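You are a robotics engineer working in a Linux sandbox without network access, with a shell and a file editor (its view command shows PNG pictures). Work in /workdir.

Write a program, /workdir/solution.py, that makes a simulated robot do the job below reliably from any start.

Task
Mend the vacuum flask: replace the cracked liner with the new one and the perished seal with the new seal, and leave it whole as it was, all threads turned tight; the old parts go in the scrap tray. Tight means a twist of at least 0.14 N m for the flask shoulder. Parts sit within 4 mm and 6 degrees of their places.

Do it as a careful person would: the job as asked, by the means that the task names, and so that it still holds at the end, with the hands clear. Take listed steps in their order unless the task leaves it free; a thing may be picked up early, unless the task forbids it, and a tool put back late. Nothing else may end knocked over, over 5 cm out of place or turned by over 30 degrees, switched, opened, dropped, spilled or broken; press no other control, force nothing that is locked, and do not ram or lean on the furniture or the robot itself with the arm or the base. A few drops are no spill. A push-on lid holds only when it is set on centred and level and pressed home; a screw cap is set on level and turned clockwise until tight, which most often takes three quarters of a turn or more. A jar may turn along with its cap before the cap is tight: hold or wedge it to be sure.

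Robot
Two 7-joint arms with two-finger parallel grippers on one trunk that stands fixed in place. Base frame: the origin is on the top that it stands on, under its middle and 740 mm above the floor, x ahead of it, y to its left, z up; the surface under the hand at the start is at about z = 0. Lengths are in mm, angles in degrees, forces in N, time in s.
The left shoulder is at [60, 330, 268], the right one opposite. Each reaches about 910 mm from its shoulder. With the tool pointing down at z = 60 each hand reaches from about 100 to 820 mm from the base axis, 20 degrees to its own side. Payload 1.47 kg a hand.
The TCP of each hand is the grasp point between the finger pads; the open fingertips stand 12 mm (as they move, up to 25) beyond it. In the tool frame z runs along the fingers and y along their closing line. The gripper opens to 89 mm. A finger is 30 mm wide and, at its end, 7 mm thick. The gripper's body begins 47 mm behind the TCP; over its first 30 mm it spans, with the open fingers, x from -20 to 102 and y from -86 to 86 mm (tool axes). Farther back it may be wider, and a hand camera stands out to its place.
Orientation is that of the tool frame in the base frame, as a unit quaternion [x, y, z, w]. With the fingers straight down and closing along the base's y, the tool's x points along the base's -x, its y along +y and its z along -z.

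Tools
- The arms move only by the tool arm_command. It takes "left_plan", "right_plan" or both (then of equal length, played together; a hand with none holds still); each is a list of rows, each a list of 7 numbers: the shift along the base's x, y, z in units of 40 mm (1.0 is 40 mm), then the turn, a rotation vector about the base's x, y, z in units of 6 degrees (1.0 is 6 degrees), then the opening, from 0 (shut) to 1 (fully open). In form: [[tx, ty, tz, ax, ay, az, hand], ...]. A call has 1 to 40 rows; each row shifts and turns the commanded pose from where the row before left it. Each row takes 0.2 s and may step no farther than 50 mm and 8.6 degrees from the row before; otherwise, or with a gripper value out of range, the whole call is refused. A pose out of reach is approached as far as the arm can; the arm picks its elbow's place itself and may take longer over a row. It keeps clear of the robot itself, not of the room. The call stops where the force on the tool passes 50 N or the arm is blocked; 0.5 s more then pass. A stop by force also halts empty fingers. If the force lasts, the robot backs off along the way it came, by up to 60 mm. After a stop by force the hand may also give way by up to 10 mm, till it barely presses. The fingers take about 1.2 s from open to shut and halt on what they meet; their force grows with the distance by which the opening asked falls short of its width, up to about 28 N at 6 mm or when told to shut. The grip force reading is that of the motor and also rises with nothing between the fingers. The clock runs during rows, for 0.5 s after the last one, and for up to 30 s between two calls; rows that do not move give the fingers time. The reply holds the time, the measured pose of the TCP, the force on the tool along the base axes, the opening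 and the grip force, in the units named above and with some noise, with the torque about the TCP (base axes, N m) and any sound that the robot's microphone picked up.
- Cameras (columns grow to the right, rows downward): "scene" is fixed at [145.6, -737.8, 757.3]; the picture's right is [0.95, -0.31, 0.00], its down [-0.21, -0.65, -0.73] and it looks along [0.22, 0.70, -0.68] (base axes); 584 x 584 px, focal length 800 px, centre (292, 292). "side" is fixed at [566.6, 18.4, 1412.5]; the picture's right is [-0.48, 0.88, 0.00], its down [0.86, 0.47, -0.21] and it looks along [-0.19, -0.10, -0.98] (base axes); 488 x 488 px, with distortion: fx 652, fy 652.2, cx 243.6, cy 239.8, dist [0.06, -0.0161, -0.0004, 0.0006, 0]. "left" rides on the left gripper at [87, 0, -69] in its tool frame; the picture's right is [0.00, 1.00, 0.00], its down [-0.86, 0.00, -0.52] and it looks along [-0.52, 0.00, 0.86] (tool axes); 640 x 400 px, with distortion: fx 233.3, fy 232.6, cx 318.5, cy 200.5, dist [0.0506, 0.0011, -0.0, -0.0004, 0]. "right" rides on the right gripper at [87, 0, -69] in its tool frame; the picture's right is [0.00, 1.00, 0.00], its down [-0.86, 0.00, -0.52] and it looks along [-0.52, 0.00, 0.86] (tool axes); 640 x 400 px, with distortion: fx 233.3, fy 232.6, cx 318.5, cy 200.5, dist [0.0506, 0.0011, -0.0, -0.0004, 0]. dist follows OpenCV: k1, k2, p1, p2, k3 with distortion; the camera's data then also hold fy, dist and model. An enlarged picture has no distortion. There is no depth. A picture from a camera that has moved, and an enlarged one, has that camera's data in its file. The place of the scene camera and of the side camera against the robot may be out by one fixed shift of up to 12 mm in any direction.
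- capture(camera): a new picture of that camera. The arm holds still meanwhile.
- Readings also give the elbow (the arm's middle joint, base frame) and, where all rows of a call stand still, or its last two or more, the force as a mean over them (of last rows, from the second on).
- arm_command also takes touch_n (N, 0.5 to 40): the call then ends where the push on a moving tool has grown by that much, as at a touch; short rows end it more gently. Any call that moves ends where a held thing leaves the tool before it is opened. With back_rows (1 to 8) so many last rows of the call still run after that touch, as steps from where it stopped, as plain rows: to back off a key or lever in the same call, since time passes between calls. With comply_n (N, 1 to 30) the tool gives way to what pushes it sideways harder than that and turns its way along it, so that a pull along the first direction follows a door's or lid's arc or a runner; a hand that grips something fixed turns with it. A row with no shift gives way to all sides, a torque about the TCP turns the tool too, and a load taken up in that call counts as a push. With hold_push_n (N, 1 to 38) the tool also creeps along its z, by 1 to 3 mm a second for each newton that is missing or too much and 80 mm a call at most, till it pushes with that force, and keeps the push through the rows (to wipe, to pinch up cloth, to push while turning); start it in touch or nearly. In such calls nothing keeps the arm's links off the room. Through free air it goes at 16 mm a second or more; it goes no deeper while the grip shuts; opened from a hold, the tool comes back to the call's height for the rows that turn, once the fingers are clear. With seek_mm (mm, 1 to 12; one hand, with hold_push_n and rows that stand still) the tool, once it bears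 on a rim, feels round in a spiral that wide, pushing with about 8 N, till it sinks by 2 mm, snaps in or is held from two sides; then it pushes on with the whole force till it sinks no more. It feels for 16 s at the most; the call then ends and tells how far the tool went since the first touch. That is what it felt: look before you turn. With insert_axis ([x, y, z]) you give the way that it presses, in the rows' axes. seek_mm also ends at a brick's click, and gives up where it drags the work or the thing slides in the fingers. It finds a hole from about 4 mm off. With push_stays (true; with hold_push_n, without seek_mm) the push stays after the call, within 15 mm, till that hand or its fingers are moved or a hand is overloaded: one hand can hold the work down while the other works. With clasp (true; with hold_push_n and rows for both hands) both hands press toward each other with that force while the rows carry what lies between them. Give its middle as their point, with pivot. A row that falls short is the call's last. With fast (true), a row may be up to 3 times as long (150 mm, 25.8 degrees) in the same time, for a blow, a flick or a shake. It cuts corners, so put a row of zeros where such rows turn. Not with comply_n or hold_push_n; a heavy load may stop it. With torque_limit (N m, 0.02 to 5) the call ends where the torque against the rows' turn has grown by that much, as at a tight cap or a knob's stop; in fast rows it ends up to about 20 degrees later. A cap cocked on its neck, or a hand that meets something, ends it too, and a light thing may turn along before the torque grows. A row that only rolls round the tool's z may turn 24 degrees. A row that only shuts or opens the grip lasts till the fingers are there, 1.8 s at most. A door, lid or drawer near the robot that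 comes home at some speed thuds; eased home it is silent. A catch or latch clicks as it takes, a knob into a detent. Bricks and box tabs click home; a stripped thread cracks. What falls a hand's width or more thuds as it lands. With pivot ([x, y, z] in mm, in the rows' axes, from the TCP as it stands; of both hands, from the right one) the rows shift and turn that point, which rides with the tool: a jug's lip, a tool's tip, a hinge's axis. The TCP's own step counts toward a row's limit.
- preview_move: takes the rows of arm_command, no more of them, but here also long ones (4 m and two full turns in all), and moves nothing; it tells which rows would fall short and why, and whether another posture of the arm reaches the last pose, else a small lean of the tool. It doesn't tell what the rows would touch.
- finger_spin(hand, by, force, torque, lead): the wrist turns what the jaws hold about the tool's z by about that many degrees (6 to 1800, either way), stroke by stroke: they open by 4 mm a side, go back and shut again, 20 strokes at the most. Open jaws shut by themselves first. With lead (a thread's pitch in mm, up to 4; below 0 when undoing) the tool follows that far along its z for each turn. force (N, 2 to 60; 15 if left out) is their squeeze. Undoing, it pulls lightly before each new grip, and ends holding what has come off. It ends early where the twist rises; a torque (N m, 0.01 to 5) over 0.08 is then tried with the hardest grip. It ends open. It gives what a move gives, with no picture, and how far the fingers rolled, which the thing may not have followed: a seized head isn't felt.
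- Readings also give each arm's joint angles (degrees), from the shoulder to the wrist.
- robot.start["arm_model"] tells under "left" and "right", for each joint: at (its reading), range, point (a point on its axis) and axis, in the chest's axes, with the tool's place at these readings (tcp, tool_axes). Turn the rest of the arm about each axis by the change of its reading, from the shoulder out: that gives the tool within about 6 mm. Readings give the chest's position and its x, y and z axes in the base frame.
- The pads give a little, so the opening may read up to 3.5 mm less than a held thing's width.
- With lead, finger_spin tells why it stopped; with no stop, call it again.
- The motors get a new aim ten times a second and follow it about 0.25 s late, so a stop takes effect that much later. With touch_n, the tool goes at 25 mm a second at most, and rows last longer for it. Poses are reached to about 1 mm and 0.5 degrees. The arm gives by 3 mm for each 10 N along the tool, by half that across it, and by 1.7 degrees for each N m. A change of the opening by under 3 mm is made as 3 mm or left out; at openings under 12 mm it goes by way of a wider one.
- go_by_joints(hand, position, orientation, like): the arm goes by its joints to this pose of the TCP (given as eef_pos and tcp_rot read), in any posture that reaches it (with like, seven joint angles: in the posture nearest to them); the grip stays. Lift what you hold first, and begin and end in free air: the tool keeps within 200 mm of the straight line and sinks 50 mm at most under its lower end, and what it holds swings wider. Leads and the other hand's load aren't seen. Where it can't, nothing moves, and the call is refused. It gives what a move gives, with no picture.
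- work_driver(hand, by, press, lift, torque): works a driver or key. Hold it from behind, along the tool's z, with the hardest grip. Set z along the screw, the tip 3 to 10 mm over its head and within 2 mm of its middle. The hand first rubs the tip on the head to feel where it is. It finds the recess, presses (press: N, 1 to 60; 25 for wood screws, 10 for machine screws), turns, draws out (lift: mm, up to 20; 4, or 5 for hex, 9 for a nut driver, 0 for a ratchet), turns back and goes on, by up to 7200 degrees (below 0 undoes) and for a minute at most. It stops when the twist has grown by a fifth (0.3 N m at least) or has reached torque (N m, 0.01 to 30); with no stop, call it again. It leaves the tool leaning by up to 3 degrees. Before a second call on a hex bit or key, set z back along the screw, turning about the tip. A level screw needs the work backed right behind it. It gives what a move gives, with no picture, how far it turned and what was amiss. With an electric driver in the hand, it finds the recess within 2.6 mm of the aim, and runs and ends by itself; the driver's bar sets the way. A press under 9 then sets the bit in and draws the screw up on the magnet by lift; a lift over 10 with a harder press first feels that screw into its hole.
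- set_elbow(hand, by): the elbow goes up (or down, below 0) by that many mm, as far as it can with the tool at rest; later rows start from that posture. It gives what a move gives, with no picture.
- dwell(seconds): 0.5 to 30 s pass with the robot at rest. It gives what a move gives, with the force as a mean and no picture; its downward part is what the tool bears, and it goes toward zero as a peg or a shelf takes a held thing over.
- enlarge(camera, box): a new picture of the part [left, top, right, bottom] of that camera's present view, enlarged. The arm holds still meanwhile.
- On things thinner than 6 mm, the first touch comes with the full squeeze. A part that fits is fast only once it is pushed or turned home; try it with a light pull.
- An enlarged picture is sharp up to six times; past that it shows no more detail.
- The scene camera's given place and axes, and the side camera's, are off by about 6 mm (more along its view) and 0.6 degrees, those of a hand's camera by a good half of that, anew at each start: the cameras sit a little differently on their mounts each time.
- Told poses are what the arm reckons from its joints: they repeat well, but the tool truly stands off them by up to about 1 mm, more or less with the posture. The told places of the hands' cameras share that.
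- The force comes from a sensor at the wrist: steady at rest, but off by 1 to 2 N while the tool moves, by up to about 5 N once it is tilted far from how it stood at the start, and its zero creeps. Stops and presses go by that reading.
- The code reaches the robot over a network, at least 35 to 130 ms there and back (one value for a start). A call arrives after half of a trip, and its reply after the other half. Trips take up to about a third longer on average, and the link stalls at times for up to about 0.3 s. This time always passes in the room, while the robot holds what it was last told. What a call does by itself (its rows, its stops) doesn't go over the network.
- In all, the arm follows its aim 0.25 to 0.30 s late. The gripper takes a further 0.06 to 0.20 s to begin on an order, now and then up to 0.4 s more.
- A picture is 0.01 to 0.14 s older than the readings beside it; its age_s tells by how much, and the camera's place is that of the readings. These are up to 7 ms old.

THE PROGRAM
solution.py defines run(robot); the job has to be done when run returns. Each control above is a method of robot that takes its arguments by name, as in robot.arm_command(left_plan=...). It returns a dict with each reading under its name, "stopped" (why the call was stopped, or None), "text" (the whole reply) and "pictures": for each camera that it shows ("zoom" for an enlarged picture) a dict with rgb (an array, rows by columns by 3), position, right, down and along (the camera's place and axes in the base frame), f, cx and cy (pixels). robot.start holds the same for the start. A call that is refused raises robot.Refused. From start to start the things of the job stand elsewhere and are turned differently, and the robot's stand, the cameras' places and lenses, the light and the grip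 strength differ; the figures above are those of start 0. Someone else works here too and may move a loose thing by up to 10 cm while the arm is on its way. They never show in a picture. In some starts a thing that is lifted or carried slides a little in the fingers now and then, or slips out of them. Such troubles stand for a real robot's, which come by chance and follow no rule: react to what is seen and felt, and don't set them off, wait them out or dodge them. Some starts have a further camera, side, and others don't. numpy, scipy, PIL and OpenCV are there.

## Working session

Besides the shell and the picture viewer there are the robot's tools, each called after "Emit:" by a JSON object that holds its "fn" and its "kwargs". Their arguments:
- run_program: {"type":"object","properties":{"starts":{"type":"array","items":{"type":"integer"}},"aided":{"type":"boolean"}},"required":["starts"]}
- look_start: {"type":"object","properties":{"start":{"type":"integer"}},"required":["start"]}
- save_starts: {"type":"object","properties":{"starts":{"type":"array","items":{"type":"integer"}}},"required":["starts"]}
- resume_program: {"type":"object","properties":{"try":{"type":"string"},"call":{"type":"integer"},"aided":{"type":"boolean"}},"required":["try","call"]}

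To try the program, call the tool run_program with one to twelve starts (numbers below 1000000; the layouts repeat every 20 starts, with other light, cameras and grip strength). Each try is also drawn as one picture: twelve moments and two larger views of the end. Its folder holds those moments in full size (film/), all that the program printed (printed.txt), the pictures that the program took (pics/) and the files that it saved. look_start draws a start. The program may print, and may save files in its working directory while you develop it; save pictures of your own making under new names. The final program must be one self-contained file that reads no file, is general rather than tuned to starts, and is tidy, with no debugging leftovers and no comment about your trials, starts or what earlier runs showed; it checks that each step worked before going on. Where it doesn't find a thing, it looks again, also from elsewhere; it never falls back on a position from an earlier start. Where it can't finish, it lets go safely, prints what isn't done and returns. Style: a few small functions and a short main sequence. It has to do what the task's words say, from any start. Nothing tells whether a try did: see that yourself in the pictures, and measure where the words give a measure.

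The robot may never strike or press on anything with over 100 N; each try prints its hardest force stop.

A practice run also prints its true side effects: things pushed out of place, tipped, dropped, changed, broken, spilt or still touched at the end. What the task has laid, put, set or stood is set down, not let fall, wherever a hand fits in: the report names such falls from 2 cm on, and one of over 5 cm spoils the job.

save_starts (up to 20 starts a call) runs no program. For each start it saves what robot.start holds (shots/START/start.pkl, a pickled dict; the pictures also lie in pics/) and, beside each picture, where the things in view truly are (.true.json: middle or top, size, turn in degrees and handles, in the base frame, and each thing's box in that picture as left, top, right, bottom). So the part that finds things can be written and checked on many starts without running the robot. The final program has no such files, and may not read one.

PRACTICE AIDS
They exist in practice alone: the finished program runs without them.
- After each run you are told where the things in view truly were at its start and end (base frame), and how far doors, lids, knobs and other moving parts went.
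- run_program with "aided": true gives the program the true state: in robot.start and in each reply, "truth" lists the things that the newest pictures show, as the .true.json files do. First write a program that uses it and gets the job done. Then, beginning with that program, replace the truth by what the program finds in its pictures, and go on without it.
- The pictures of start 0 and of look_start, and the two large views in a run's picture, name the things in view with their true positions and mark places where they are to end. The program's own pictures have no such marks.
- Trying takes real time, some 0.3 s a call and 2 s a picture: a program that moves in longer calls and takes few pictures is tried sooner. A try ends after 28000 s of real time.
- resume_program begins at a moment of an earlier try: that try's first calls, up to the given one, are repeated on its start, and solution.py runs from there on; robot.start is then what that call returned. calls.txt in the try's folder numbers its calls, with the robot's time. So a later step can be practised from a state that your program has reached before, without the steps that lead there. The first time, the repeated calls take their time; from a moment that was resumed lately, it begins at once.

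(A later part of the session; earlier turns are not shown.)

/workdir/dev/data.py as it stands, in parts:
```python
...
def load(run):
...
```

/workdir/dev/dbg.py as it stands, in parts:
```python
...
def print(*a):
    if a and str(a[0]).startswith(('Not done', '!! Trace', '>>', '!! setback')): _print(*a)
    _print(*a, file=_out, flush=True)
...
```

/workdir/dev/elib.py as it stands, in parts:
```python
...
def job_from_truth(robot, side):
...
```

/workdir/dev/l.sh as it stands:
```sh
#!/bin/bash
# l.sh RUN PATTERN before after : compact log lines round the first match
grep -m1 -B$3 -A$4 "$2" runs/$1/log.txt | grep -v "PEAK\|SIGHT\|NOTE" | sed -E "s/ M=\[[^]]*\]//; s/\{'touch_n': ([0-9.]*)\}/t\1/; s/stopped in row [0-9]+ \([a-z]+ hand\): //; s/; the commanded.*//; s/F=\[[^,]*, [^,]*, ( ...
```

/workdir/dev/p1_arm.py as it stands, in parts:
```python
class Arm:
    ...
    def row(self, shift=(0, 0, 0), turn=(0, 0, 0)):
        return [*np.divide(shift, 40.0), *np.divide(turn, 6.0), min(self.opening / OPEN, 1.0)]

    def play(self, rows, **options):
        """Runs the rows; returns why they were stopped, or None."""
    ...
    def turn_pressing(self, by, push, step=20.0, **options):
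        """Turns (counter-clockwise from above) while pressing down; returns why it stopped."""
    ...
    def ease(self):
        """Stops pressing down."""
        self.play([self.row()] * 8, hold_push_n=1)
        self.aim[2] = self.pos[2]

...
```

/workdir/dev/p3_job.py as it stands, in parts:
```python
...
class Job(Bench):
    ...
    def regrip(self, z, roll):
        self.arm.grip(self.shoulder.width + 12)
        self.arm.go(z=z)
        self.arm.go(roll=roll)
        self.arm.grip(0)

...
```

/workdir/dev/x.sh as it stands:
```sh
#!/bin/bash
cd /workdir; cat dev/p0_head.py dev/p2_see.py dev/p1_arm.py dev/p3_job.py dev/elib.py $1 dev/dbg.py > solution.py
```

Emit:
{"fn": "run_program", "kwargs": {"starts": [0,1,3,5,6,7,8,9,12,13,16,17], "aided": true}}

```text
start 0: the program ran to its end; ended at 1718 s after 1046 calls; force stops 0; side effects: none; picture: runs/061_start0/film.png
truly, at the start (base frame, mm): flask body middle [357.0, -154.0, 68.0], turned -68.0 degrees; new liner middle [419.0, -347.0, 96.0], turned -122.0 degrees; new seal middle [169.0, -246.0, 6.0], turned 30.0 degrees; flask cover middle [348.0, -131.0, 207.0], turned -68.0 degrees; flask shoulder middle [348.0, -131.0, 166.0], turned -68.0 degrees; scrap tray top [383.0, 150.0, 4.0], turned 90.0 degrees; scrap tray middle [383.0, 150.0, 18.0], turned -90.0 degrees; flask leaflet middle [637.0, 69.0, 133.0], turned -84.0 degrees; liner carton middle [419.0, -347.0, 25.0], turned -122.0 degrees
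truly, at the end (base frame, mm): flask body middle [366.0, -149.0, 68.0], turned -51.0 degrees; new liner middle [351.0, -130.0, 103.0], turned -96.0 degrees; new seal middle [346.0, -505.0, 6.0], turned -105.0 degrees; pouring ring middle [600.0, -259.0, 88.0], turned 150.0 degrees; flask cover middle [175.0, -16.0, 36.0], turned -8.0 degrees; flask shoulder middle [600.0, -259.0, 43.0], turned 150.0 degrees; cracked liner middle [342.0, 156.0, 97.0], turned -21.0 degrees; perished seal middle [435.0, 155.0, 10.0], turned 69.0 degrees; scrap tray top [383.0, 150.0, 4.0], turned 90.0 degrees; liner carton middle [419.0, -347.0, 25.0], turned -122.0 degrees; spares carton middle [683.0, -580.0, 60.0], turned -86.0 degrees
!! setback place the new seal has been moved
!! setback clear unhook

start 1: the program ran to its end; ended at 1627 s after 998 calls; force stops 0; side effects: none; picture: runs/061_start1/film.png
truly, at the start (base frame, mm): flask body middle [233.0, -90.0, 68.0], turned -86.0 degrees; new liner middle [427.0, -298.0, 96.0], turned -123.0 degrees; new seal middle [451.0, -11.0, 6.0], turned 118.0 degrees; flask cover middle [231.0, -65.0, 207.0], turned -86.0 degrees; flask shoulder middle [231.0, -65.0, 166.0], turned -86.0 degrees; scrap tray top [383.0, 250.0, 4.0], turned 90.0 degrees; liner carton middle [427.0, -298.0, 25.0], turned -123.0 degrees
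truly, at the end (base frame, mm): flask body middle [241.0, -83.0, 68.0], turned -62.0 degrees; new liner middle [229.0, -60.0, 103.0], turned -76.0 degrees; new seal middle [414.0, -55.0, 6.0], turned -168.0 degrees; pouring ring middle [375.0, 79.0, 88.0], turned -163.0 degrees; cork stopper middle [375.0, 80.0, 84.0], turned -162.0 degrees; flask cover middle [504.0, -140.0, 36.0], turned -126.0 degrees; flask shoulder middle [375.0, 80.0, 43.0], turned -163.0 degrees; cracked liner middle [340.0, 256.0, 97.0], turned -1.0 degrees; perished seal middle [431.0, 256.0, 10.0], turned 64.0 degrees; scrap tray top [383.0, 250.0, 4.0], turned 90.0 degrees; liner carton middle [427.0, -298.0, 25.0], turned -123.0 degrees; scrap tray middle [383.0, 250.0, 18.0], turned -90.0 degrees; flask leaflet middle [642.0, 250.0, 133.0], turned -98.0 degrees
!! setback clear unhook
!! setback clear unhook

start 3: the program ran to its end; ended at 1839 s after 1190 calls; force stops 0; side effects: none; picture: runs/061_start3/film.png
truly, at the start (base frame, mm): flask body middle [324.0, -156.0, 68.0], turned -90.0 degrees; new liner middle [389.0, -311.0, 96.0], turned -119.0 degrees; new seal middle [534.0, -229.0, 6.0], turned 177.0 degrees; flask cover middle [324.0, -131.0, 207.0], turned -90.0 degrees; flask shoulder middle [324.0, -131.0, 166.0], turned -90.0 degrees; scrap tray top [383.0, 150.0, 4.0], turned 90.0 degrees; liner carton middle [389.0, -311.0, 25.0], turned -119.0 degrees; flask leaflet middle [630.0, 102.0, 133.0], turned -94.0 degrees; scrap tray middle [383.0, 150.0, 18.0], turned -90.0 degrees
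truly, at the end (base frame, mm): flask body middle [339.0, -154.0, 68.0], turned -60.0 degrees; new liner middle [326.0, -132.0, 103.0], turned -75.0 degrees; new seal middle [773.0, -84.0, 6.0], turned -65.0 degrees; pouring ring middle [590.0, -351.0, 88.0], turned 154.0 degrees; cork stopper middle [589.0, -350.0, 84.0], turned 154.0 degrees; flask cover middle [155.0, -5.0, 36.0], turned -10.0 degrees; flask shoulder middle [589.0, -350.0, 43.0], turned 154.0 degrees; cracked liner middle [342.0, 155.0, 97.0], turned -45.0 degrees; perished seal middle [430.0, 155.0, 10.0], turned -65.0 degrees; scrap tray top [383.0, 150.0, 4.0], turned 90.0 degrees; liner carton middle [389.0, -311.0, 25.0], turned -119.0 degrees
!! setback clear unhook
!! setback place the new seal was not found
!! setback place the new seal was not found
!! setback place the new seal was not found
!! setback place the new seal was not found
!! setback place the new seal was not found
!! setback place the new seal was not found
!! setback place the new seal was not found
!! setback place the new seal was not found
Not done place

start 5: the program ran to its end; ended at 1474 s after 942 calls; force stops 0; side effects: none; picture: runs/061_start5/film.png
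truly, at the start (base frame, mm): flask body middle [118.0, -40.0, 68.0], turned -96.0 degrees; new liner middle [255.0, -245.0, 96.0], turned -117.0 degrees; new seal middle [370.0, -31.0, 6.0], turned -67.0 degrees; flask cover middle [121.0, -15.0, 207.0], turned -96.0 degrees; flask shoulder middle [121.0, -15.0, 166.0], turned -96.0 degrees; scrap tray top [283.0, 250.0, 4.0], turned 90.0 degrees; scrap tray middle [283.0, 250.0, 18.0], turned -90.0 degrees; flask leaflet middle [543.0, 111.0, 133.0], turned -95.0 degrees
truly, at the end (base frame, mm): flask body middle [129.0, -40.0, 68.0], turned -79.0 degrees; new liner middle [125.0, -16.0, 103.0], turned -115.0 degrees; new seal middle [324.0, -80.0, 6.0], turned 65.0 degrees; pouring ring middle [462.0, -212.0, 88.0], turned -97.0 degrees; cork stopper middle [461.0, -212.0, 84.0], turned -97.0 degrees; flask cover middle [299.0, 69.0, 36.0], turned -56.0 degrees; flask shoulder middle [462.0, -212.0, 43.0], turned -97.0 degrees; cracked liner middle [244.0, 255.0, 97.0], turned -60.0 degrees; perished seal middle [336.0, 257.0, 10.0], turned -105.0 degrees; scrap tray top [283.0, 250.0, 4.0], turned 90.0 degrees; liner carton middle [255.0, -245.0, 25.0], turned -117.0 degrees; flask leaflet middle [543.0, 111.0, 133.0], turned -95.0 degrees; scrap tray middle [283.0, 250.0, 18.0], turned -90.0 degrees

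start 6: the program ran to its end; ended at 1486 s after 914 calls; force stops 1, the hardest at 50 N; side effects: scrap tray was pushed out of place; picture: runs/061_start6/film.png
truly, at the start (base frame, mm): flask body middle [232.0, 93.0, 68.0], turned -106.0 degrees; new liner middle [332.0, -186.0, 96.0], turned -92.0 degrees; new seal middle [325.0, -58.0, 6.0], turned 18.0 degrees; flask cover middle [239.0, 117.0, 207.0], turned -106.0 degrees; flask shoulder middle [239.0, 117.0, 166.0], turned -106.0 degrees; scrap tray top [333.0, 350.0, 4.0], turned 90.0 degrees
truly, at the end (base frame, mm): flask body middle [241.0, 95.0, 68.0], turned -90.0 degrees; new liner middle [241.0, 121.0, 103.0], turned -53.0 degrees; new seal middle [416.0, 210.0, 6.0], turned 15.0 degrees; pouring ring middle [526.0, -100.0, 88.0], turned 146.0 degrees; cork stopper middle [525.0, -100.0, 84.0], turned 145.0 degrees; flask cover middle [441.0, 21.0, 36.0], turned -166.0 degrees; flask shoulder middle [526.0, -99.0, 43.0], turned 146.0 degrees; cracked liner middle [328.0, 314.0, 97.0], turned -31.0 degrees; perished seal middle [419.0, 311.0, 10.0], turned 5.0 degrees; scrap tray top [367.0, 308.0, 4.0], turned 89.0 degrees; flask leaflet middle [598.0, 313.0, 133.0], turned -98.0 degrees; scrap tray middle [367.0, 308.0, 18.0], turned -91.0 degrees
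!! setback place the new seal has been moved
!! setback clear the right hand was held up on its way (None)
!! setback place the fingers met something at the new seal
!! setback place the fingers met something at the new seal
!! setback place the fingers met something at the new seal
!! setback place the left hand was held up on its way (stopped in row 10 (left hand): the force on the tool passed its limit at 50 N (the readings are from after the stop); the commanded pose is now the measured one)
!! setback place the left hand was held up on its way (None)
!! setback place the left hand was held up on its way (None)
!! setback place the left hand was held up on its way (None)
!! setback place the left hand was held up on its way (None)
Not done place

start 7: the program ran to its end; ended at 1681 s after 1037 calls; force stops 0; side effects: none; picture: runs/061_start7/film.png
truly, at the start (base frame, mm): flask body middle [258.0, -64.0, 68.0], turned -69.0 degrees; new liner middle [497.0, -381.0, 96.0], turned -103.0 degrees; new seal middle [424.0, -229.0, 6.0], turned 75.0 degrees; flask cover middle [249.0, -40.0, 207.0], turned -69.0 degrees; flask shoulder middle [249.0, -40.0, 166.0], turned -69.0 degrees; scrap tray top [383.0, 150.0, 4.0], turned 90.0 degrees; scrap tray middle [383.0, 150.0, 18.0], turned -90.0 degrees; flask leaflet middle [634.0, -16.0, 133.0], turned -83.0 degrees
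truly, at the end (base frame, mm): flask body middle [267.0, -55.0, 68.0], turned -47.0 degrees; new liner middle [250.0, -36.0, 103.0], turned -37.0 degrees; new seal middle [379.0, -229.0, 6.0], turned 5.0 degrees; pouring ring middle [356.0, -479.0, 88.0], turned 139.0 degrees; cork stopper middle [354.0, -479.0, 84.0], turned 137.0 degrees; flask cover middle [440.0, -100.0, 36.0], turned -179.0 degrees; flask shoulder middle [356.0, -480.0, 43.0], turned 137.0 degrees; cracked liner middle [341.0, 156.0, 97.0], turned -47.0 degrees; perished seal middle [430.0, 155.0, 10.0], turned 45.0 degrees; scrap tray top [383.0, 150.0, 4.0], turned 90.0 degrees; liner carton middle [497.0, -381.0, 25.0], turned -103.0 degrees; flask leaflet middle [634.0, -16.0, 133.0], turned -83.0 degrees
!! setback place the new seal has been moved
!! setback clear unhook

start 8: the program ran to its end; ended at 1504 s after 953 calls; force stops 0; side effects: none; picture: runs/061_start8/film.png
truly, at the start (base frame, mm): flask body middle [356.0, 4.0, 68.0], turned -145.0 degrees; new liner middle [368.0, -280.0, 96.0], turned -68.0 degrees; new seal middle [426.0, -170.0, 6.0], turned -54.0 degrees; flask cover middle [377.0, 18.0, 207.0], turned -145.0 degrees; flask shoulder middle [377.0, 18.0, 166.0], turned -145.0 degrees; scrap tray top [383.0, 250.0, 4.0], turned 90.0 degrees; scrap tray middle [383.0, 250.0, 18.0], turned -90.0 degrees
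truly, at the end (base frame, mm): flask body middle [364.0, 0.0, 68.0], turned -129.0 degrees; new liner middle [380.0, 21.0, 103.0], turned -26.0 degrees; new seal middle [459.0, -151.0, 6.0], turned 45.0 degrees; pouring ring middle [574.0, -230.0, 88.0], turned 61.0 degrees; cork stopper middle [574.0, -230.0, 84.0], turned 60.0 degrees; flask cover middle [170.0, 21.0, 36.0], turned -145.0 degrees; flask shoulder middle [574.0, -230.0, 43.0], turned 61.0 degrees; cracked liner middle [344.0, 254.0, 97.0], turned -99.0 degrees; perished seal middle [435.0, 259.0, 10.0], turned 143.0 degrees; scrap tray top [383.0, 250.0, 4.0], turned 90.0 degrees; liner carton middle [368.0, -280.0, 25.0], turned -68.0 degrees; flask leaflet middle [642.0, 92.0, 133.0], turned -89.0 degrees
!! setback clear unhook

start 9: the program ran to its end; ended at 1589 s after 966 calls; force stops 0; side effects: none; picture: runs/061_start9/film.png
truly, at the start (base frame, mm): flask body middle [431.0, 71.0, 68.0], turned -90.0 degrees; new liner middle [518.0, -179.0, 96.0], turned -114.0 degrees; new seal middle [406.0, -49.0, 6.0], turned 46.0 degrees; flask cover middle [431.0, 96.0, 207.0], turned -90.0 degrees; flask shoulder middle [431.0, 96.0, 166.0], turned -90.0 degrees; scrap tray top [383.0, 350.0, 4.0], turned 90.0 degrees; liner carton middle [518.0, -179.0, 25.0], turned -114.0 degrees
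truly, at the end (base frame, mm): flask body middle [437.0, 72.0, 68.0], turned -80.0 degrees; new liner middle [434.0, 97.0, 103.0], turned 5.0 degrees; new seal middle [347.0, -206.0, 6.0], turned 65.0 degrees; pouring ring middle [275.0, -60.0, 88.0], turned -123.0 degrees; cork stopper middle [275.0, -60.0, 84.0], turned -125.0 degrees; flask cover middle [225.0, 76.0, 36.0], turned -160.0 degrees; flask shoulder middle [275.0, -59.0, 43.0], turned -122.0 degrees; cracked liner middle [346.0, 355.0, 97.0], turned 68.0 degrees; perished seal middle [436.0, 356.0, 10.0], turned 108.0 degrees; scrap tray top [383.0, 350.0, 4.0], turned 90.0 degrees; liner carton middle [518.0, -179.0, 25.0], turned -114.0 degrees
!! setback place the new seal has been moved

start 12: the program ran to its end; ended at 1607 s after 969 calls; force stops 0; side effects: none; picture: runs/061_start12/film.png
truly, at the start (base frame, mm): flask body middle [349.0, -80.0, 68.0], turned -110.0 degrees; new liner middle [530.0, -273.0, 96.0], turned -89.0 degrees; new seal middle [374.0, -228.0, 6.0], turned 31.0 degrees; flask cover middle [357.0, -56.0, 207.0], turned -110.0 degrees; flask shoulder middle [357.0, -56.0, 166.0], turned -110.0 degrees; scrap tray top [383.0, 250.0, 4.0], turned 90.0 degrees; scrap tray middle [383.0, 250.0, 18.0], turned -90.0 degrees; flask leaflet middle [642.0, 239.0, 133.0], turned -84.0 degrees
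truly, at the end (base frame, mm): flask body middle [358.0, -79.0, 68.0], turned -97.0 degrees; new liner middle [363.0, -53.0, 103.0], turned -63.0 degrees; new seal middle [363.0, -259.0, 6.0], turned -75.0 degrees; pouring ring middle [561.0, -105.0, 88.0], turned 158.0 degrees; cork stopper middle [560.0, -105.0, 84.0], turned 159.0 degrees; flask cover middle [154.0, -4.0, 36.0], turned -109.0 degrees; flask shoulder middle [561.0, -105.0, 43.0], turned 158.0 degrees; cracked liner middle [346.0, 254.0, 97.0], turned -56.0 degrees; perished seal middle [434.0, 255.0, 10.0], turned -95.0 degrees; scrap tray top [383.0, 250.0, 4.0], turned 90.0 degrees; liner carton middle [530.0, -273.0, 25.0], turned -89.0 degrees

start 13: the program ran to its end; ended at 1761 s after 1067 calls; force stops 0; side effects: none; picture: runs/061_start13/film.png
truly, at the start (base frame, mm): flask body middle [260.0, -56.0, 68.0], turned -109.0 degrees; new liner middle [516.0, -141.0, 96.0], turned -79.0 degrees; new seal middle [334.0, 80.0, 6.0], turned -58.0 degrees; flask cover middle [268.0, -32.0, 207.0], turned -109.0 degrees; flask shoulder middle [268.0, -32.0, 166.0], turned -109.0 degrees; scrap tray top [383.0, 300.0, 4.0], turned 90.0 degrees; scrap tray middle [383.0, 300.0, 18.0], turned -90.0 degrees; liner carton middle [516.0, -141.0, 25.0], turned -79.0 degrees
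truly, at the end (base frame, mm): flask body middle [270.0, -55.0, 68.0], turned -90.0 degrees; new liner middle [271.0, -28.0, 103.0], turned -44.0 degrees; new seal middle [485.0, -307.0, 6.0], turned -137.0 degrees; pouring ring middle [466.0, 24.0, 88.0], turned -165.0 degrees; cork stopper middle [465.0, 24.0, 84.0], turned -165.0 degrees; flask cover middle [365.0, -230.0, 36.0], turned -179.0 degrees; flask shoulder middle [465.0, 25.0, 43.0], turned -165.0 degrees; cracked liner middle [347.0, 305.0, 97.0], turned -40.0 degrees; perished seal middle [435.0, 304.0, 10.0], turned -76.0 degrees; scrap tray top [383.0, 300.0, 4.0], turned 90.0 degrees; liner carton middle [516.0, -141.0, 25.0], turned -79.0 degrees; spares carton middle [683.0, -430.0, 60.0], turned -86.0 degrees
!! setback clear unhook

start 16: the program ran to its end; ended at 1546 s after 1000 calls; force stops 0; side effects: none; picture: runs/061_start16/film.png
truly, at the start (base frame, mm): flask body middle [303.0, -57.0, 68.0], turned -105.0 degrees; new liner middle [546.0, -155.0, 96.0], turned -89.0 degrees; new seal middle [408.0, -263.0, 6.0], turned -164.0 degrees; flask cover middle [309.0, -33.0, 207.0], turned -105.0 degrees; flask shoulder middle [309.0, -33.0, 166.0], turned -105.0 degrees; scrap tray top [383.0, 250.0, 4.0], turned 90.0 degrees; liner carton middle [546.0, -155.0, 25.0], turned -89.0 degrees
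truly, at the end (base frame, mm): flask body middle [313.0, -57.0, 68.0], turned -89.0 degrees; new liner middle [313.0, -32.0, 103.0], turned -55.0 degrees; new seal middle [388.0, -228.0, 6.0], turned 5.0 degrees; pouring ring middle [135.0, 36.0, 88.0], turned -85.0 degrees; cork stopper middle [135.0, 35.0, 84.0], turned -85.0 degrees; flask cover middle [387.0, -395.0, 36.0], turned -164.0 degrees; flask shoulder middle [135.0, 36.0, 43.0], turned -85.0 degrees; cracked liner middle [345.0, 255.0, 97.0], turned -39.0 degrees; perished seal middle [435.0, 256.0, 10.0], turned -80.0 degrees; scrap tray top [383.0, 250.0, 4.0], turned 90.0 degrees; liner carton middle [546.0, -155.0, 25.0], turned -89.0 degrees
!! setback clear unhook
!! setback clear unhook
!! setback clear unhook

start 17: the program ran to its end; ended at 1639 s after 1009 calls; force stops 0; side effects: none; picture: runs/061_start17/film.png
truly, at the start (base frame, mm): flask body middle [274.0, 14.0, 68.0], turned -154.0 degrees; new liner middle [439.0, -234.0, 96.0], turned -73.0 degrees; new seal middle [230.0, -160.0, 6.0], turned 77.0 degrees; flask cover middle [297.0, 25.0, 207.0], turned -154.0 degrees; flask shoulder middle [297.0, 25.0, 166.0], turned -154.0 degrees; scrap tray top [333.0, 250.0, 4.0], turned 90.0 degrees; scrap tray middle [333.0, 250.0, 18.0], turned -90.0 degrees; flask leaflet middle [574.0, 108.0, 133.0], turned -92.0 degrees
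truly, at the end (base frame, mm): flask body middle [279.0, 10.0, 68.0], turned -137.0 degrees; new liner middle [298.0, 28.0, 103.0], turned -20.0 degrees; new seal middle [290.0, -164.0, 6.0], turned 69.0 degrees; pouring ring middle [121.0, 35.0, 88.0], turned -129.0 degrees; cork stopper middle [120.0, 34.0, 84.0], turned -129.0 degrees; flask cover middle [384.0, -400.0, 36.0], turned 136.0 degrees; flask shoulder middle [121.0, 35.0, 43.0], turned -129.0 degrees; cracked liner middle [296.0, 255.0, 97.0], turned -106.0 degrees; perished seal middle [386.0, 255.0, 10.0], turned 70.0 degrees; scrap tray top [333.0, 250.0, 4.0], turned 90.0 degrees; liner carton middle [439.0, -234.0, 25.0], turned -73.0 degrees; flask leaflet middle [574.0, 108.0, 133.0], turned -92.0 degrees
!! setback clear unhook
!! setback clear unhook
!! setback clear unhook
```

```bash
cd /workdir; for s in 0 1 3 5 6 7 8 9 12 13 16 17; do echo "== $s: $(grep -h '## RESULT\|## unhook\|## turn\|## liner turn' runs/061_start$s/log.txt | sed -E 's/## liner turn (-?[0-9]+) .*/L\1/; s/## turn (-?[0-9]+) ahead (.*)/R\1/; s/## RESULT (\S+) \[.*\] (t[0-9.]*)/o\1 \2;/; s/## unhook (.).*/U\1/' | tr '\n' ' ')"; done; grep -h "T flask body\|UNSCREW\|hold_push" runs/061_start3/log.txt | sed -E "s/ j=\[[^]]*\]//" | cut -c1-190 | head -24
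```

```text
== 0: L-90 R-90 o0 t0; L-90 R-90 o0 t0; L-90 R-90 o0 t13; L-90 R-90 o0 t0; L-90 R-90 o2.5 t24; UT L-90 R-90 o-2.5 t22; UT L-90 L-90 R-90 o2.5 t37; UF 
== 1: L90 R90 o0 t0; L90 R80 o0 t0; L90 R80 o0 t0; L90 R80 o0 t0; L90 R80 o2.5 t37; UF L90 R80 o-2.5 t0; L90 R80 o2.5 t30; UF 
== 3: L90 R90 o0 t0; L90 R-80 o0 t9; L90 R-80 o0 t0; L90 R-80 o0 t0; L90 R-80 o2.5 t28; UT L90 R-90 o-2.5 t28; UF L90 L90 L90 L90 L90 L90 L90 L90 
== 5: L70 R150 o0 t12; L70 R-90 o0 t0; L60 R-90 o0 t0; L60 R-90 o0 t0; L60 R-90 o2.5 t15; L60 R-90 o-2.5 t19; L60 R-90 o2.5 t0; 
== 6: L90 L90 R-80 o0 t0; L90 R100 o0 t20; L90 R90 o0 t15; L90 R90 o0 t17; L-90 L-90 L-90 L-90 L-90 L-90 
== 7: L90 R90 o0 t0; L90 R-90 o0 t0; L90 R-90 o0 t0; L90 R-90 o0 t12; L90 L90 R-60 o2.5 t39; UF UT L90 R-90 o-2.5 t29; UT L90 R-90 o2.5 t20; 
== 8: L90 R90 o0 t0; L90 R90 o0 t0; L90 R90 o0 t0; L90 R90 o0 t0; L90 R90 o2.5 t20; L90 R90 o-2.5 t0; L90 R90 o2.5 t29; UF 
== 9: L-90 R0 o0 t0; L-90 L-90 R-70 o0 t0; L-90 R90 o0 t0; L-90 R90 o0 t0; L-90 R90 o2.5 t24; UT L-90 R90 o-2.5 t16; L-90 R90 o2.5 t28; UT 
== 12: L-90 R90 o0 t0; L-90 R-90 o0 t0; L-90 R90 o0 t0; L-90 R-90 o0 t0; L-90 R90 o2.5 t26; UT L-90 R90 o-2.5 t0; L-90 R90 o2.5 t30; UT 
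== 13: L80 R-90 o0 t0; L-90 R-90 o0 t26; UT L-90 R-90 o0 t0; L90 R-90 o0 t0; L90 R-90 o2.5 t20; L90 R-90 o-2.5 t21; UF L90 R-90 o2.5 t21; 
== 16: L90 R-90 o0 t0; L90 R-90 o0 t0; L90 R-90 o0 t0; L90 R-90 o0 t0; L90 R90 o2.5 t22; UF UF L90 R-90 o-2.5 t31; UT L90 R-90 o2.5 t31; UF 
== 17: L90 R90 o0 t36; UF L90 R90 o0 t0; L90 R90 o0 t0; L90 R90 o0 t0; L90 R90 o2.5 t28; UF L90 R90 o-2.5 t14; L90 R90 o2.5 t36; UF 
      T flask body [324.0, -156.0, 68.0] yaw -90.0 tilt 0 [0.0, 135.0]
  51  110.3 r 29 {'hold_push_n': 32} p=[328.4, -126.9, 194.2] h=-57 F=[-2.6, -3.9, 32.0] M=[-0.43, 0.67, -0.07] w=51.6 g=27.6
  52  114.9 r 20 {'hold_push_n': 16, 'torque_limit': 0.08} p=[328.5, -126.3, 196.7] h=167 F=[4.0, 2.5, 15.7] M=[-0.04, 0.05, -0.03] w=51.6 g=27.3
  53  117.1 r 8 {'hold_push_n': 1} p=[323.9, -129.9, 196.3] h=167 F=[1.84, 1.41, 3.07] M=[0.09, -0.01, -0.01] w=51.6 g=27.6
  58  134.9 r 22 {'hold_push_n': 16, 'torque_limit': 0.08} p=[328.3, -127.5, 201.7] h=167 F=[3.5, -0.4, 14.3] M=[-0.04, 0.23, -0.04] w=51.2 g=27.1
  59  137.1 r 8 {'hold_push_n': 1} p=[323.9, -129.4, 201.8] h=167 F=[2.07, 0.53, 2.91] M=[0.09, 0.07, -0.03] w=51.2 g=26.7
  64  154.5 r 22 {'hold_push_n': 16, 'torque_limit': 0.08} p=[327.0, -127.7, 203.7] h=135 F=[0.3, -0.3, 0.9] M=[-0.02, 0.05, -0.01] w=51.2 g=27.4 STOP stopped in row 22 (right hand): the tor
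  65  156.7 r 8 {'hold_push_n': 1} p=[327.0, -127.7, 203.7] h=135 F=[0.37, -0.25, 1.01] M=[-0.03, 0.04, -0.01] w=51.2 g=27.4
   UNSCREW 747.6719532956002 stopped in row 22 (right hand): the torque grew by the amount asked; the commanded pose is now the measured one -0.81
      T flask body [338.0, -151.0, 68.0] yaw -64.0 tilt 0 [0.0, 135.0]
   SIGHT flask body [325.17, -125.83] 
   SIGHT flask body [325.47, -127.27] 
      T flask body [338.0, -152.0, 68.0] yaw -64.0 tilt 0 [0.0, 135.0]
      T flask body [341.0, -156.0, 68.0] yaw -60.0 tilt 0 [0.0, 135.0]
```

```bash
cd /workdir && W=170 dev/l.sh 061_start3 "hold_push_n': 32" 8 20; cat > dev/e18.py <<'EOF'


def run(robot):
    job = job_from_truth(robot, 'right'); arm = job.arm; arm.opening = 0
    def yaw(label):
        robot.capture(camera='scene'); print('>>', label, 'h', round(arm.heading), 'body', robot.T['flask body']['yaw'], 'sh', robot.T['flask shoulder']['yaw'], robot.T['flask shoulder']['centre'], 'M', arm.twist, 'F', arm.push, arm.pos)
    yaw('start'); first = arm.roll
    arm.play([arm.row()] * 10, hold_push_n=32); yaw('pushed')
    for _ in range(4):
        arm.turn_pressing(9, 32, step=2); yaw('first')
    z = 198; turned = 36
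    for stroke in range(3):
        while arm.roll < 125:
            b = arm.roll
            s = arm.turn_pressing(min(65, 130 - arm.roll), 16, step=16, torque_limit=0.08); turned += arm.roll - b; yaw(f'turn {turned:.0f} {bool(s)}')
            if s: return
        arm.ease(); job.regrip(z + turned * 3 / 360, first); yaw('regrip')
EOF
dev/x.sh dev/e18.py
```

```text
LOCATED flask shoulder [323.82,-129.55] err [-1.2  1.4] cam [-0.78,4.16,0.19,-0.27]
44 r 13  p=[323.9,-130.4,299.7] h=40 F0.1 w=72.4 g=0.2 j=[58,-30,-17,132,-8,78,6]
45 r 3  p=[324.4,-129.9,266.3] h=40 F0.2 w=72.4 g=0.1 j=[57,-30,-17,137,-9,72,5]
46 r 15 t3.0 p=[324.4,-129.5,197.0] h=40 F0.2 w=72.4 g=0.0 j=[56,-26,-18,146,-9,59,5]
47 r 3  p=[324.3,-129.5,197.0] h=40 F0.11 w=63.2 g=0.0 j=[56,-26,-18,146,-9,59,5]
48 r 2  p=[324.4,-129.6,197.7] h=40 F0.1 w=63.2 g=0.0 j=[56,-26,-18,146,-9,60,5]
49 r 17  p=[324.2,-129.5,197.2] h=-93 F0.0 w=63.2 g=0.1 j=[32,-25,5,146,2,59,128]
50 r 3  p=[324.5,-129.7,197.2] h=-93 F0.13 w=51.6 g=27.6 j=[32,-25,5,146,2,59,128]
51 r 29 {'hold_push_n': 32} p=[328.4,-126.9,194.2] h=-57 F32.0 w=51.6 g=27.6 j=[37,-24,0,146,0,58,94]
52 r 20 {'hold_push_n': 16,'torque_limit': 0.08} p=[328.5,-126.3,196.7] h=167 F15.7 w=51.6 g=27.3 j=[72,-29,-32,146,-17,60,-115]
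53 r 8 {'hold_push_n': 1} p=[323.9,-129.9,196.3] h=167 F3.07 w=51.6 g=27.6 j=[72,-30,-32,146,-17,61,-115]
54 r 3  p=[324.0,-129.9,196.3] h=167 F0.14 w=62.4 g=0.0 j=[72,-30,-32,146,-17,61,-115]
55 r 2  p=[323.9,-129.4,200.0] h=167 F0.1 w=62.4 g=0.0 j=[72,-30,-32,146,-17,62,-115]
56 r 32  p=[323.9,-129.0,200.0] h=-93 F0.1 w=62.4 g=0.2 j=[24,-26,12,146,6,59,125]
57 r 3  p=[323.7,-129.5,200.1] h=-93 F0.27 w=51.2 g=26.7 j=[24,-26,12,146,7,60,125]
58 r 22 {'hold_push_n': 16,'torque_limit': 0.08} p=[328.3,-127.5,201.7] h=167 F14.3 w=51.2 g=27.1 j=[65,-28,-26,145,-13,60,-118]
59 r 8 {'hold_push_n': 1} p=[323.9,-129.4,201.8] h=167 F2.91 w=51.2 g=26.7 j=[65,-28,-26,146,-13,61,-118]
60 r 3  p=[323.9,-129.4,201.7] h=167 F0.13 w=63.2 g=0.0 j=[65,-28,-26,146,-13,61,-118]
61 r 2  p=[324.0,-129.5,202.7] h=167 F0.1 w=63.2 g=0.2 j=[65,-28,-26,146,-13,61,-118]
62 r 32  p=[324.0,-129.2,202.5] h=-93 F0.0 w=63.2 g=0.1 j=[17,-27,19,146,10,60,122]
63 r 3  p=[323.6,-129.2,202.5] h=-93 F0.32 w=51.2 g=27.4 j=[17,-27,19,146,10,60,122]
64 r 22 {'hold_push_n': 16,'torque_limit': 0.08} p=[327.0,-127.7,203.7] h=135 F0.9 w=51.2 g=27.4 j=[54,-26,-16,145,-8,60,-91] STOP the torque grew by the amount asked
65 r 8 {'hold_push_n': 1} p=[327.0,-127.7,203.7] h=135 F1.01 w=51.2 g=27.4 j=[54,-26,-16,145,-8,60,-91]
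66 r 6  p=[327.0,-127.9,211.8] h=135 F-0.61 w=51.2 g=27.2 j=[54,-27,-16,144,-8,61,-91]
UNSCREW 747.6719532956002 the torque grew by the amount asked
67 r 3  p=[327.0,-128.0,211.7] h=135 F-0.61 w=51.2 g=27.2 j=[54,-27,-16,144,-8,61,-91]
68 r 7  p=[327.3,-127.7,227.1] h=135 F-0.58 w=51.2 g=27.7 j=[54,-28,-15,142,-8,64,-91]
69 r 6  p=[326.2,-127.6,302.9] h=135 F-0.7 w=51.2 g=27.8 j=[54,-29,-13,131,-7,78,-91]
```

Emit:
{"fn": "resume_program", "kwargs": {"try": "061_start3", "call": 50, "aided": true}}

```text
start 3: the program ran to its end; ended at 181 s after 49 calls; force stops 0; side effects: flask shoulder is still touched; picture: runs/062_start3/film.png
truly, at the start (base frame, mm): flask body middle [324.0, -156.0, 68.0], turned -90.0 degrees; new liner middle [389.0, -311.0, 96.0], turned -119.0 degrees; new seal middle [534.0, -229.0, 6.0], turned 177.0 degrees; flask cover middle [324.0, -131.0, 207.0], turned -90.0 degrees; flask shoulder middle [324.0, -131.0, 166.0], turned -90.0 degrees; scrap tray top [383.0, 150.0, 4.0], turned 90.0 degrees; liner carton middle [389.0, -311.0, 25.0], turned -119.0 degrees; flask leaflet middle [630.0, 102.0, 133.0], turned -94.0 degrees; scrap tray middle [383.0, 150.0, 18.0], turned -90.0 degrees
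truly, at the end (base frame, mm): flask body middle [334.0, -152.0, 68.0], turned -72.0 degrees; new liner middle [389.0, -311.0, 96.0], turned -119.0 degrees; new seal middle [534.0, -229.0, 6.0], turned 177.0 degrees; pouring ring middle [327.0, -127.0, 217.0], turned -58.0 degrees; cork stopper middle [327.0, -127.0, 213.0], turned -57.0 degrees; flask cover middle [155.0, -5.0, 36.0], turned -10.0 degrees; flask shoulder middle [327.0, -127.0, 172.0], turned -58.0 degrees; scrap tray top [383.0, 150.0, 4.0], turned 90.0 degrees; liner carton middle [389.0, -311.0, 25.0], turned -119.0 degrees; scrap tray middle [383.0, 150.0, 18.0], turned -90.0 degrees; flask leaflet middle [630.0, 102.0, 133.0], turned -94.0 degrees
>> start h -93 body -90.0 sh -90.0 [324.0, -131.0, 166.0] M 0.0 F 0.13 [ 324.4 -129.7  197.7]
>> pushed h -93 body -89.0 sh -89.0 [326.0, -130.0, 166.0] M 0.01 F 26.43 [ 326.3 -127.9  194. ]
>> first h -84 body -86.0 sh -81.0 [329.0, -129.0, 166.0] M -0.25 F 32.7 [ 328.6 -127.   194.1]
>> first h -75 body -86.0 sh -72.0 [329.0, -129.0, 166.0] M -0.2 F 32.3 [ 328.7 -126.8  194.2]
>> first h -66 body -85.0 sh -63.0 [329.0, -128.0, 166.0] M -0.12 F 32.5 [ 328.6 -126.6  194.2]
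>> first h -57 body -85.0 sh -54.0 [329.0, -128.0, 166.0] M -0.08 F 32.0 [ 328.6 -126.5  194.4]
>> turn 101 False h 8 body -85.0 sh 11.0 [329.0, -128.0, 167.0] M -0.05 F 16.3 [ 327.3 -128.   194.9]
>> turn 166 False h 73 body -84.0 sh 76.0 [329.0, -127.0, 168.0] M 0.0 F 16.6 [ 328.3 -128.1  195.6]
>> turn 231 False h 138 body -82.0 sh 141.0 [327.0, -126.0, 169.0] M -0.05 F 15.9 [ 327.9 -126.8  196.5]
>> turn 260 False h 167 body -81.0 sh 171.0 [327.0, -126.0, 169.0] M 0.01 F 18.3 [ 328.3 -125.9  196.8]
>> regrip h -93 body -81.0 sh 171.0 [324.0, -129.0, 168.0] M -0.01 F 0.24 [ 323.9 -129.   199.8]
>> turn 325 False h -28 body -77.0 sh -125.0 [327.0, -128.0, 169.0] M -0.04 F 15.9 [ 327.4 -128.2  200.2]
>> turn 390 False h 37 body -77.0 sh -60.0 [327.0, -128.0, 169.0] M -0.05 F 15.1 [ 327.1 -127.8  200.7]
>> turn 455 False h 102 body -77.0 sh 5.0 [327.0, -128.0, 170.0] M -0.02 F 17.0 [ 326.7 -127.5  201.1]
>> turn 520 False h 167 body -77.0 sh 70.0 [327.0, -128.0, 170.0] M -0.03 F 16.5 [ 326.6 -127.8  201.6]
>> regrip h -93 body -77.0 sh 70.0 [324.0, -130.0, 171.0] M -0.01 F 0.17 [ 324.6 -129.1  202.5]
>> turn 585 False h -28 body -74.0 sh 135.0 [327.0, -129.0, 171.0] M -0.04 F 17.0 [ 326.4 -127.9  202.6]
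>> turn 650 False h 37 body -74.0 sh -160.0 [327.0, -128.0, 171.0] M -0.04 F 15.4 [ 326.6 -128.2  203.2]
>> turn 715 False h 102 body -73.0 sh -95.0 [327.0, -128.0, 172.0] M -0.02 F 14.8 [ 327.1 -128.3  203.5]
>> turn 752 True h 139 body -72.0 sh -58.0 [327.0, -127.0, 172.0] M -0.01 F 1.0 [ 327.1 -127.4  203.7]
```

```bash
cd /workdir && for d in runs/058_* runs/053_*; do echo "$(basename $d) $(grep -h 'T flask body' $d/log.txt | sed -E 's/.*yaw (\S+) .*/\1/' | sed -n '1p;$p' | tr '\n' ' ')"; done | tr '\n' ';'; cat dev/mont.py; python3 - <<'EOF'
import pickle,glob
L=pickle.load(open('runs/061_start1/log.pkl','rb')); print([(e['n'],e['tag']) for e in L if e['tag'].startswith('U')][:12]); print(sorted(glob.glob('runs/061_start1/pics/*'))[:6])
EOF
grep -h "^##  U\|^## unh\|^## RES" runs/061_start{1,16,17,3}/log.txt | cut -c4-110
```

```text
058_start20 -68.0    SIGHT flask body [346.61, -130.95]  ;058_start22 -130.0 -116.0 ;058_start23 -90.0 -70.0 ;058_start24 -149.0 -133.0 ;058_start25 -96.0 -90.0 ;058_start27 -69.0 -42.0 ;058_start29 -90.0 -89.0 ;058_start32 -110.0 -104.0 ;058_start33 -109.0 -98.0 ;058_start34 -39.0 -44.0 ;058_start38 -89.0 -87.0 ;058_start39 -85.0 -71.0 ;053_start0 -68.0 -55.0 ;053_start1 -86.0 -67.0 ;053_start10 -48.0 -33.0 ;053_start11 -94.0 -99.0 ;053_start12 -110.0 -92.0 ;053_start14 -39.0 -30.0 ;053_start15 -65.0 -53.0 ;053_start18 -89.0    SIGHT flask body [360.95, -77.44]  ;053_start19 -85.0 -82.0 ;053_start2 -130.0    SIGHT flask body [201.84, 69.55]  ;053_start4 -149.0 -149.0 ;053_start8 -145.0 -136.0 ;import sys,glob
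from PIL import Image, ImageDraw
# usage: mont.py out cols height files...
out=sys.argv[1]; cols=int(sys.argv[2]); H=int(sys.argv[3]); fs=sys.argv[4:]
ims=[]
for f in fs:
    m=Image.open(f).convert('RGB'); m=m.resize((int(m.width*H/m.height),H),Image.LANCZOS)
    ImageDraw.Draw(m).text((3,3),'/'.join(f.split('/')[-3:]).replace('/pics',''),fill=(255,255,0)); ims.append(m)
rows=[ims[i:i+cols] for i in range(0,len(ims),cols)]
W=max(sum(m.width for m in r) for r in rows)
M=Image.new('RGB',(W,H*len(rows)))
for j,r in enumerate(rows):
    x=0
    for m in r: M.paste(m,(x,j*H)); x+=m.width
M.save(out)
[(694, 'U0'), (695, 'U0s'), (698, 'U1'), (699, 'U1s'), (701, 'U2'), (702, 'U2s'), (704, 'U3'), (705, 'U3s'), (708, 'U4'), (709, 'U4s'), (940, 'U0'), (941, 'U0s')]
['runs/061_start1/pics/000_left.json', 'runs/061_start1/pics/000_left.png', 'runs/061_start1/pics/000_right.json', 'runs/061_start1/pics/000_right.png', 'runs/061_start1/pics/000_scene.json', 'runs/061_start1/pics/000_scene.png']
RESULT 0 [229.0, -59.0, 192.0] t0
RESULT 0 [230.0, -60.0, 192.0] t0
RESULT 0 [229.0, -59.0, 192.0] t0
RESULT 0 [229.0, -59.0, 192.0] t0
RESULT 2.5 [232.0, -55.0, 194.0] t37
 U0 694 [230.5, -55.4, 204.9] 60 z205 w65.5 g0.1 F0.6 [232.0, -55.0, 194.0] 37
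 U1 698 [230.5, -55.4, 205.1] 60 z205 w42.4 g1.1 F0.8 [231.0, -54.0, 194.0] 37
 U2 701 [230.8, -55.5, 218.1] 60 z218 w42.4 g1.3 F0.3 [231.0, -55.0, 201.0] 36
 U3 704 [228.2, -60.1, 218.3] 60 z218 w42.4 g1.4 F-0.3 [228.0, -59.0, 201.0] 33
 U4 708 [228.3, -59.9, 218.2] 60 z218 w42.4 g20.9 F0.1 [229.0, -59.0, 201.0] 33
unhook False
RESULT -2.5 [229.0, -61.0, 192.0] t0
RESULT 2.5 [232.0, -56.0, 195.0] t30
 U0 940 [230.7, -55.7, 205.1] 60 z205 w65.5 g0.1 F0.0 [232.0, -56.0, 195.0] 30
 U1 945 [230.7, -55.6, 205.3] 60 z205 w43.3 g2.8 F0.1 [231.0, -55.0, 195.0] 30
 U2 948 [230.9, -55.6, 217.7] 60 z218 w42.0 g1.2 F-0.1 [231.0, -55.0, 203.0] 30
 U3 951 [228.6, -58.9, 218.6] 60 z219 w43.3 g2.4 F-0.3 [229.0, -58.0, 200.0] 26
 U4 955 [228.7, -58.9, 218.5] 60 z218 w43.3 g20.2 F-0.2 [229.0, -58.0, 200.0] 26
unhook False
RESULT 0 [313.0, -31.0, 192.0] t0
RESULT 0 [314.0, -32.0, 192.0] t0
RESULT 0 [312.0, -32.0, 192.0] t0
RESULT 0 [313.0, -31.0, 192.0] t0
RESULT 2.5 [315.0, -30.0, 195.0] t22
 U0 676 [314.9, -30.6, 205.0] 40 z205 w66.4 g0.1 F0.3 [315.0, -30.0, 195.0] 22
 U1 681 [315.0, -30.5, 205.1] 40 z205 w43.6 g3.3 F0.4 [315.0, -30.0, 195.0] 23
 U2 685 [315.1, -30.5, 218.0] 40 z218 w43.2 g0.6 F0.1 [317.0, -29.0, 195.0] 36
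 U3 688 [312.7, -33.0, 218.1] 40 z218 w44.0 g6.4 F0.1 [315.0, -31.0, 195.0] 36
 U4 692 [312.8, -32.8, 218.0] 40 z218 w44.0 g26.8 F0.1 [315.0, -31.0, 195.0] 36
unhook False
 U0 705 [316.2, -30.9, 204.5] 40 z204 w66.0 g0.2 F0.2 [316.0, -30.0, 194.0] 28
 U1 710 [316.2, -30.9, 204.6] 40 z205 w44.0 g4.6 F0.3 [317.0, -30.0, 194.0] 28
 U2 713 [316.2, -30.9, 218.2] 40 z218 w42.4 g0.6 F-0.1 [317.0, -30.0, 202.0] 28
 U3 716 [312.7, -33.2, 218.3] 40 z218 w44.0 g3.7 F0.2 [314.0, -32.0, 200.0] 24
 U4 720 [313.0, -33.3, 218.1] 40 z218 w44.8 g26.6 F0.2 [315.0, -32.0, 200.0] 24
unhook False
RESULT -2.5 [310.0, -36.0, 195.0] t31
 U0 842 [310.8, -36.5, 205.4] 50 z205 w66.0 g0.1 F0.4 [310.0, -36.0, 195.0] 31
 U1 846 [310.8, -36.5, 205.4] 50 z205 w42.4 g0.5 F0.5 [310.0, -37.0, 195.0] 32
 U2 849 [310.9, -35.9, 217.8] 50 z218 w42.4 g0.7 F-0.2 [310.0, -36.0, 208.0] 32
 U3 852 [313.3, -32.1, 218.8] 50 z219 w42.4 g0.5 F-0.1 [313.0, -33.0, 205.0] 22
 U4 856 [313.9, -32.3, 220.8] 50 z221 w20.4 g27.5 F3.9 [310.0, -38.0, 203.0] 10
unhook True
RESULT 2.5 [316.0, -29.0, 195.0] t31
 U0 947 [316.1, -30.4, 204.5] 50 z204 w66.0 g0.0 F0.7 [316.0, -29.0, 195.0] 31
 U1 952 [316.0, -30.3, 204.6] 50 z205 w43.6 g3.2 F0.8 [317.0, -29.0, 195.0] 32
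 U2 955 [316.5, -30.1, 218.2] 50 z218 w43.2 g2.1 F0.1 [317.0, -29.0, 200.0] 32
 U3 958 [312.9, -33.4, 217.8] 50 z218 w43.6 g3.4 F0.2 [313.0, -33.0, 200.0] 27
 U4 962 [312.9, -33.5, 218.3] 50 z218 w43.6 g26.4 F0.6 [313.0, -33.0, 200.0] 27
unhook False
RESULT 0 [292.0, 30.0, 194.0] t36
 U0 273 [292.7, 30.2, 204.6] -30 z205 w66.0 g0.1 F-0.4 [292.0, 30.0, 194.0] 36
 U1 278 [292.7, 30.2, 204.6] -30 z205 w43.2 g2.7 F-0.1 [292.0, 31.0, 194.0] 36
 U2 281 [292.7, 30.2, 218.1] -30 z218 w42.4 g1.0 F-0.8 [292.0, 31.0, 204.0] 36
 U3 284 [297.1, 27.9, 217.9] -30 z218 w43.2 g2.2 F-1.2 [296.0, 29.0, 201.0] 28
 U4 288 [296.9, 28.0, 217.9] -30 z218 w43.2 g26.2 F-0.8 [296.0, 29.0, 201.0] 28
unhook False
RESULT 0 [298.0, 27.0, 192.0] t0
RESULT 0 [297.0, 28.0, 192.0] t0
RESULT 0 [298.0, 28.0, 192.0] t0
RESULT 2.5 [301.0, 32.0, 195.0] t28
 U0 720 [301.0, 31.0, 204.9] 50 z205 w66.4 g0.0 F-0.2 [301.0, 32.0, 195.0] 28
 U1 725 [300.9, 31.0, 204.9] 50 z205 w44.0 g6.2 F-0.1 [301.0, 32.0, 195.0] 29
 U2 729 [300.5, 31.4, 217.9] 50 z218 w44.0 g6.2 F-0.5 [301.0, 32.0, 199.0] 29
 U3 732 [297.7, 28.1, 218.1] 50 z218 w44.0 g6.1 F-0.3 [298.0, 29.0, 200.0] 29
 U4 736 [297.8, 28.2, 218.1] 50 z218 w44.0 g26.2 F-0.3 [298.0, 29.0, 200.0] 28
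unhook False
RESULT -2.5 [298.0, 26.0, 195.0] t14
RESULT 2.5 [302.0, 33.0, 194.0] t36
 U0 955 [300.0, 31.8, 204.5] 60 z204 w66.4 g0.0 F0.1 [302.0, 33.0, 194.0] 36
 U1 959 [300.1, 31.9, 204.7] 60 z205 w42.8 g2.7 F0.2 [301.0, 33.0, 194.0] 36
 U2 962 [300.1, 31.8, 217.8] 60 z218 w42.0 g0.6 F0.3 [301.0, 33.0, 204.0] 35
 U3 965 [297.3, 27.5, 217.8] 60 z218 w42.4 g1.4 F-0.2 [298.0, 30.0, 201.0] 28
 U4 969 [297.4, 27.6, 217.8] 60 z218 w42.8 g26.5 F0.0 [298.0, 30.0, 201.0] 28
unhook False
RESULT 0 [326.0, -127.0, 192.0] t0
RESULT 0 [327.0, -127.0, 195.0] t9
RESULT 0 [327.0, -127.0, 192.0] t0
RESULT 0 [326.0, -129.0, 192.0] t0
RESULT 2.5 [329.0, -127.0, 194.0] t28
 U0 735 [328.1, -126.1, 204.4] 40 z204 w65.6 g0.0 F0.3 [329.0, -127.0, 194.0] 28
 U1 740 [328.2, -126.1, 204.5] 40 z204 w43.2 g2.4 F0.3 [329.0, -126.0, 195.0] 29
 U2 743 [327.9, -126.1, 217.8] 40 z218 w42.4 g0.5 F0.2 [329.0, -125.0, 202.0] 28
 U3 746 [324.9, -128.6, 218.2] 40 z218 w42.0 g0.7 F0.4 [327.0, -127.0, 199.0] 21
 U4 750 [325.1, -127.6, 221.6] 40 z222 w21.2 g27.2 F7.4 [327.0, -126.0, 200.0] 6
unhook True
RESULT -2.5 [325.0, -136.0, 195.0] t28
 U0 848 [324.2, -134.1, 205.0] 60 z205 w66.4 g0.1 F0.5 [325.0, -136.0, 195.0] 28
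 U1 853 [324.3, -134.2, 204.9] 60 z205 w43.6 g5.4 F0.5 [324.0, -136.0, 196.0] 29
 U2 857 [324.2, -134.5, 217.7] 60 z218 w44.0 g5.5 F0.4 [323.0, -137.0, 197.0] 25
 U3 860 [326.9, -131.3, 218.3] 60 z218 w44.0 g6.2 F0.5 [326.0, -134.0, 198.0] 24
 U4 864 [326.8, -131.3, 218.3] 60 z218 w44.0 g26.1 F0.7 [325.0, -134.0, 198.0] 24
unhook False
```

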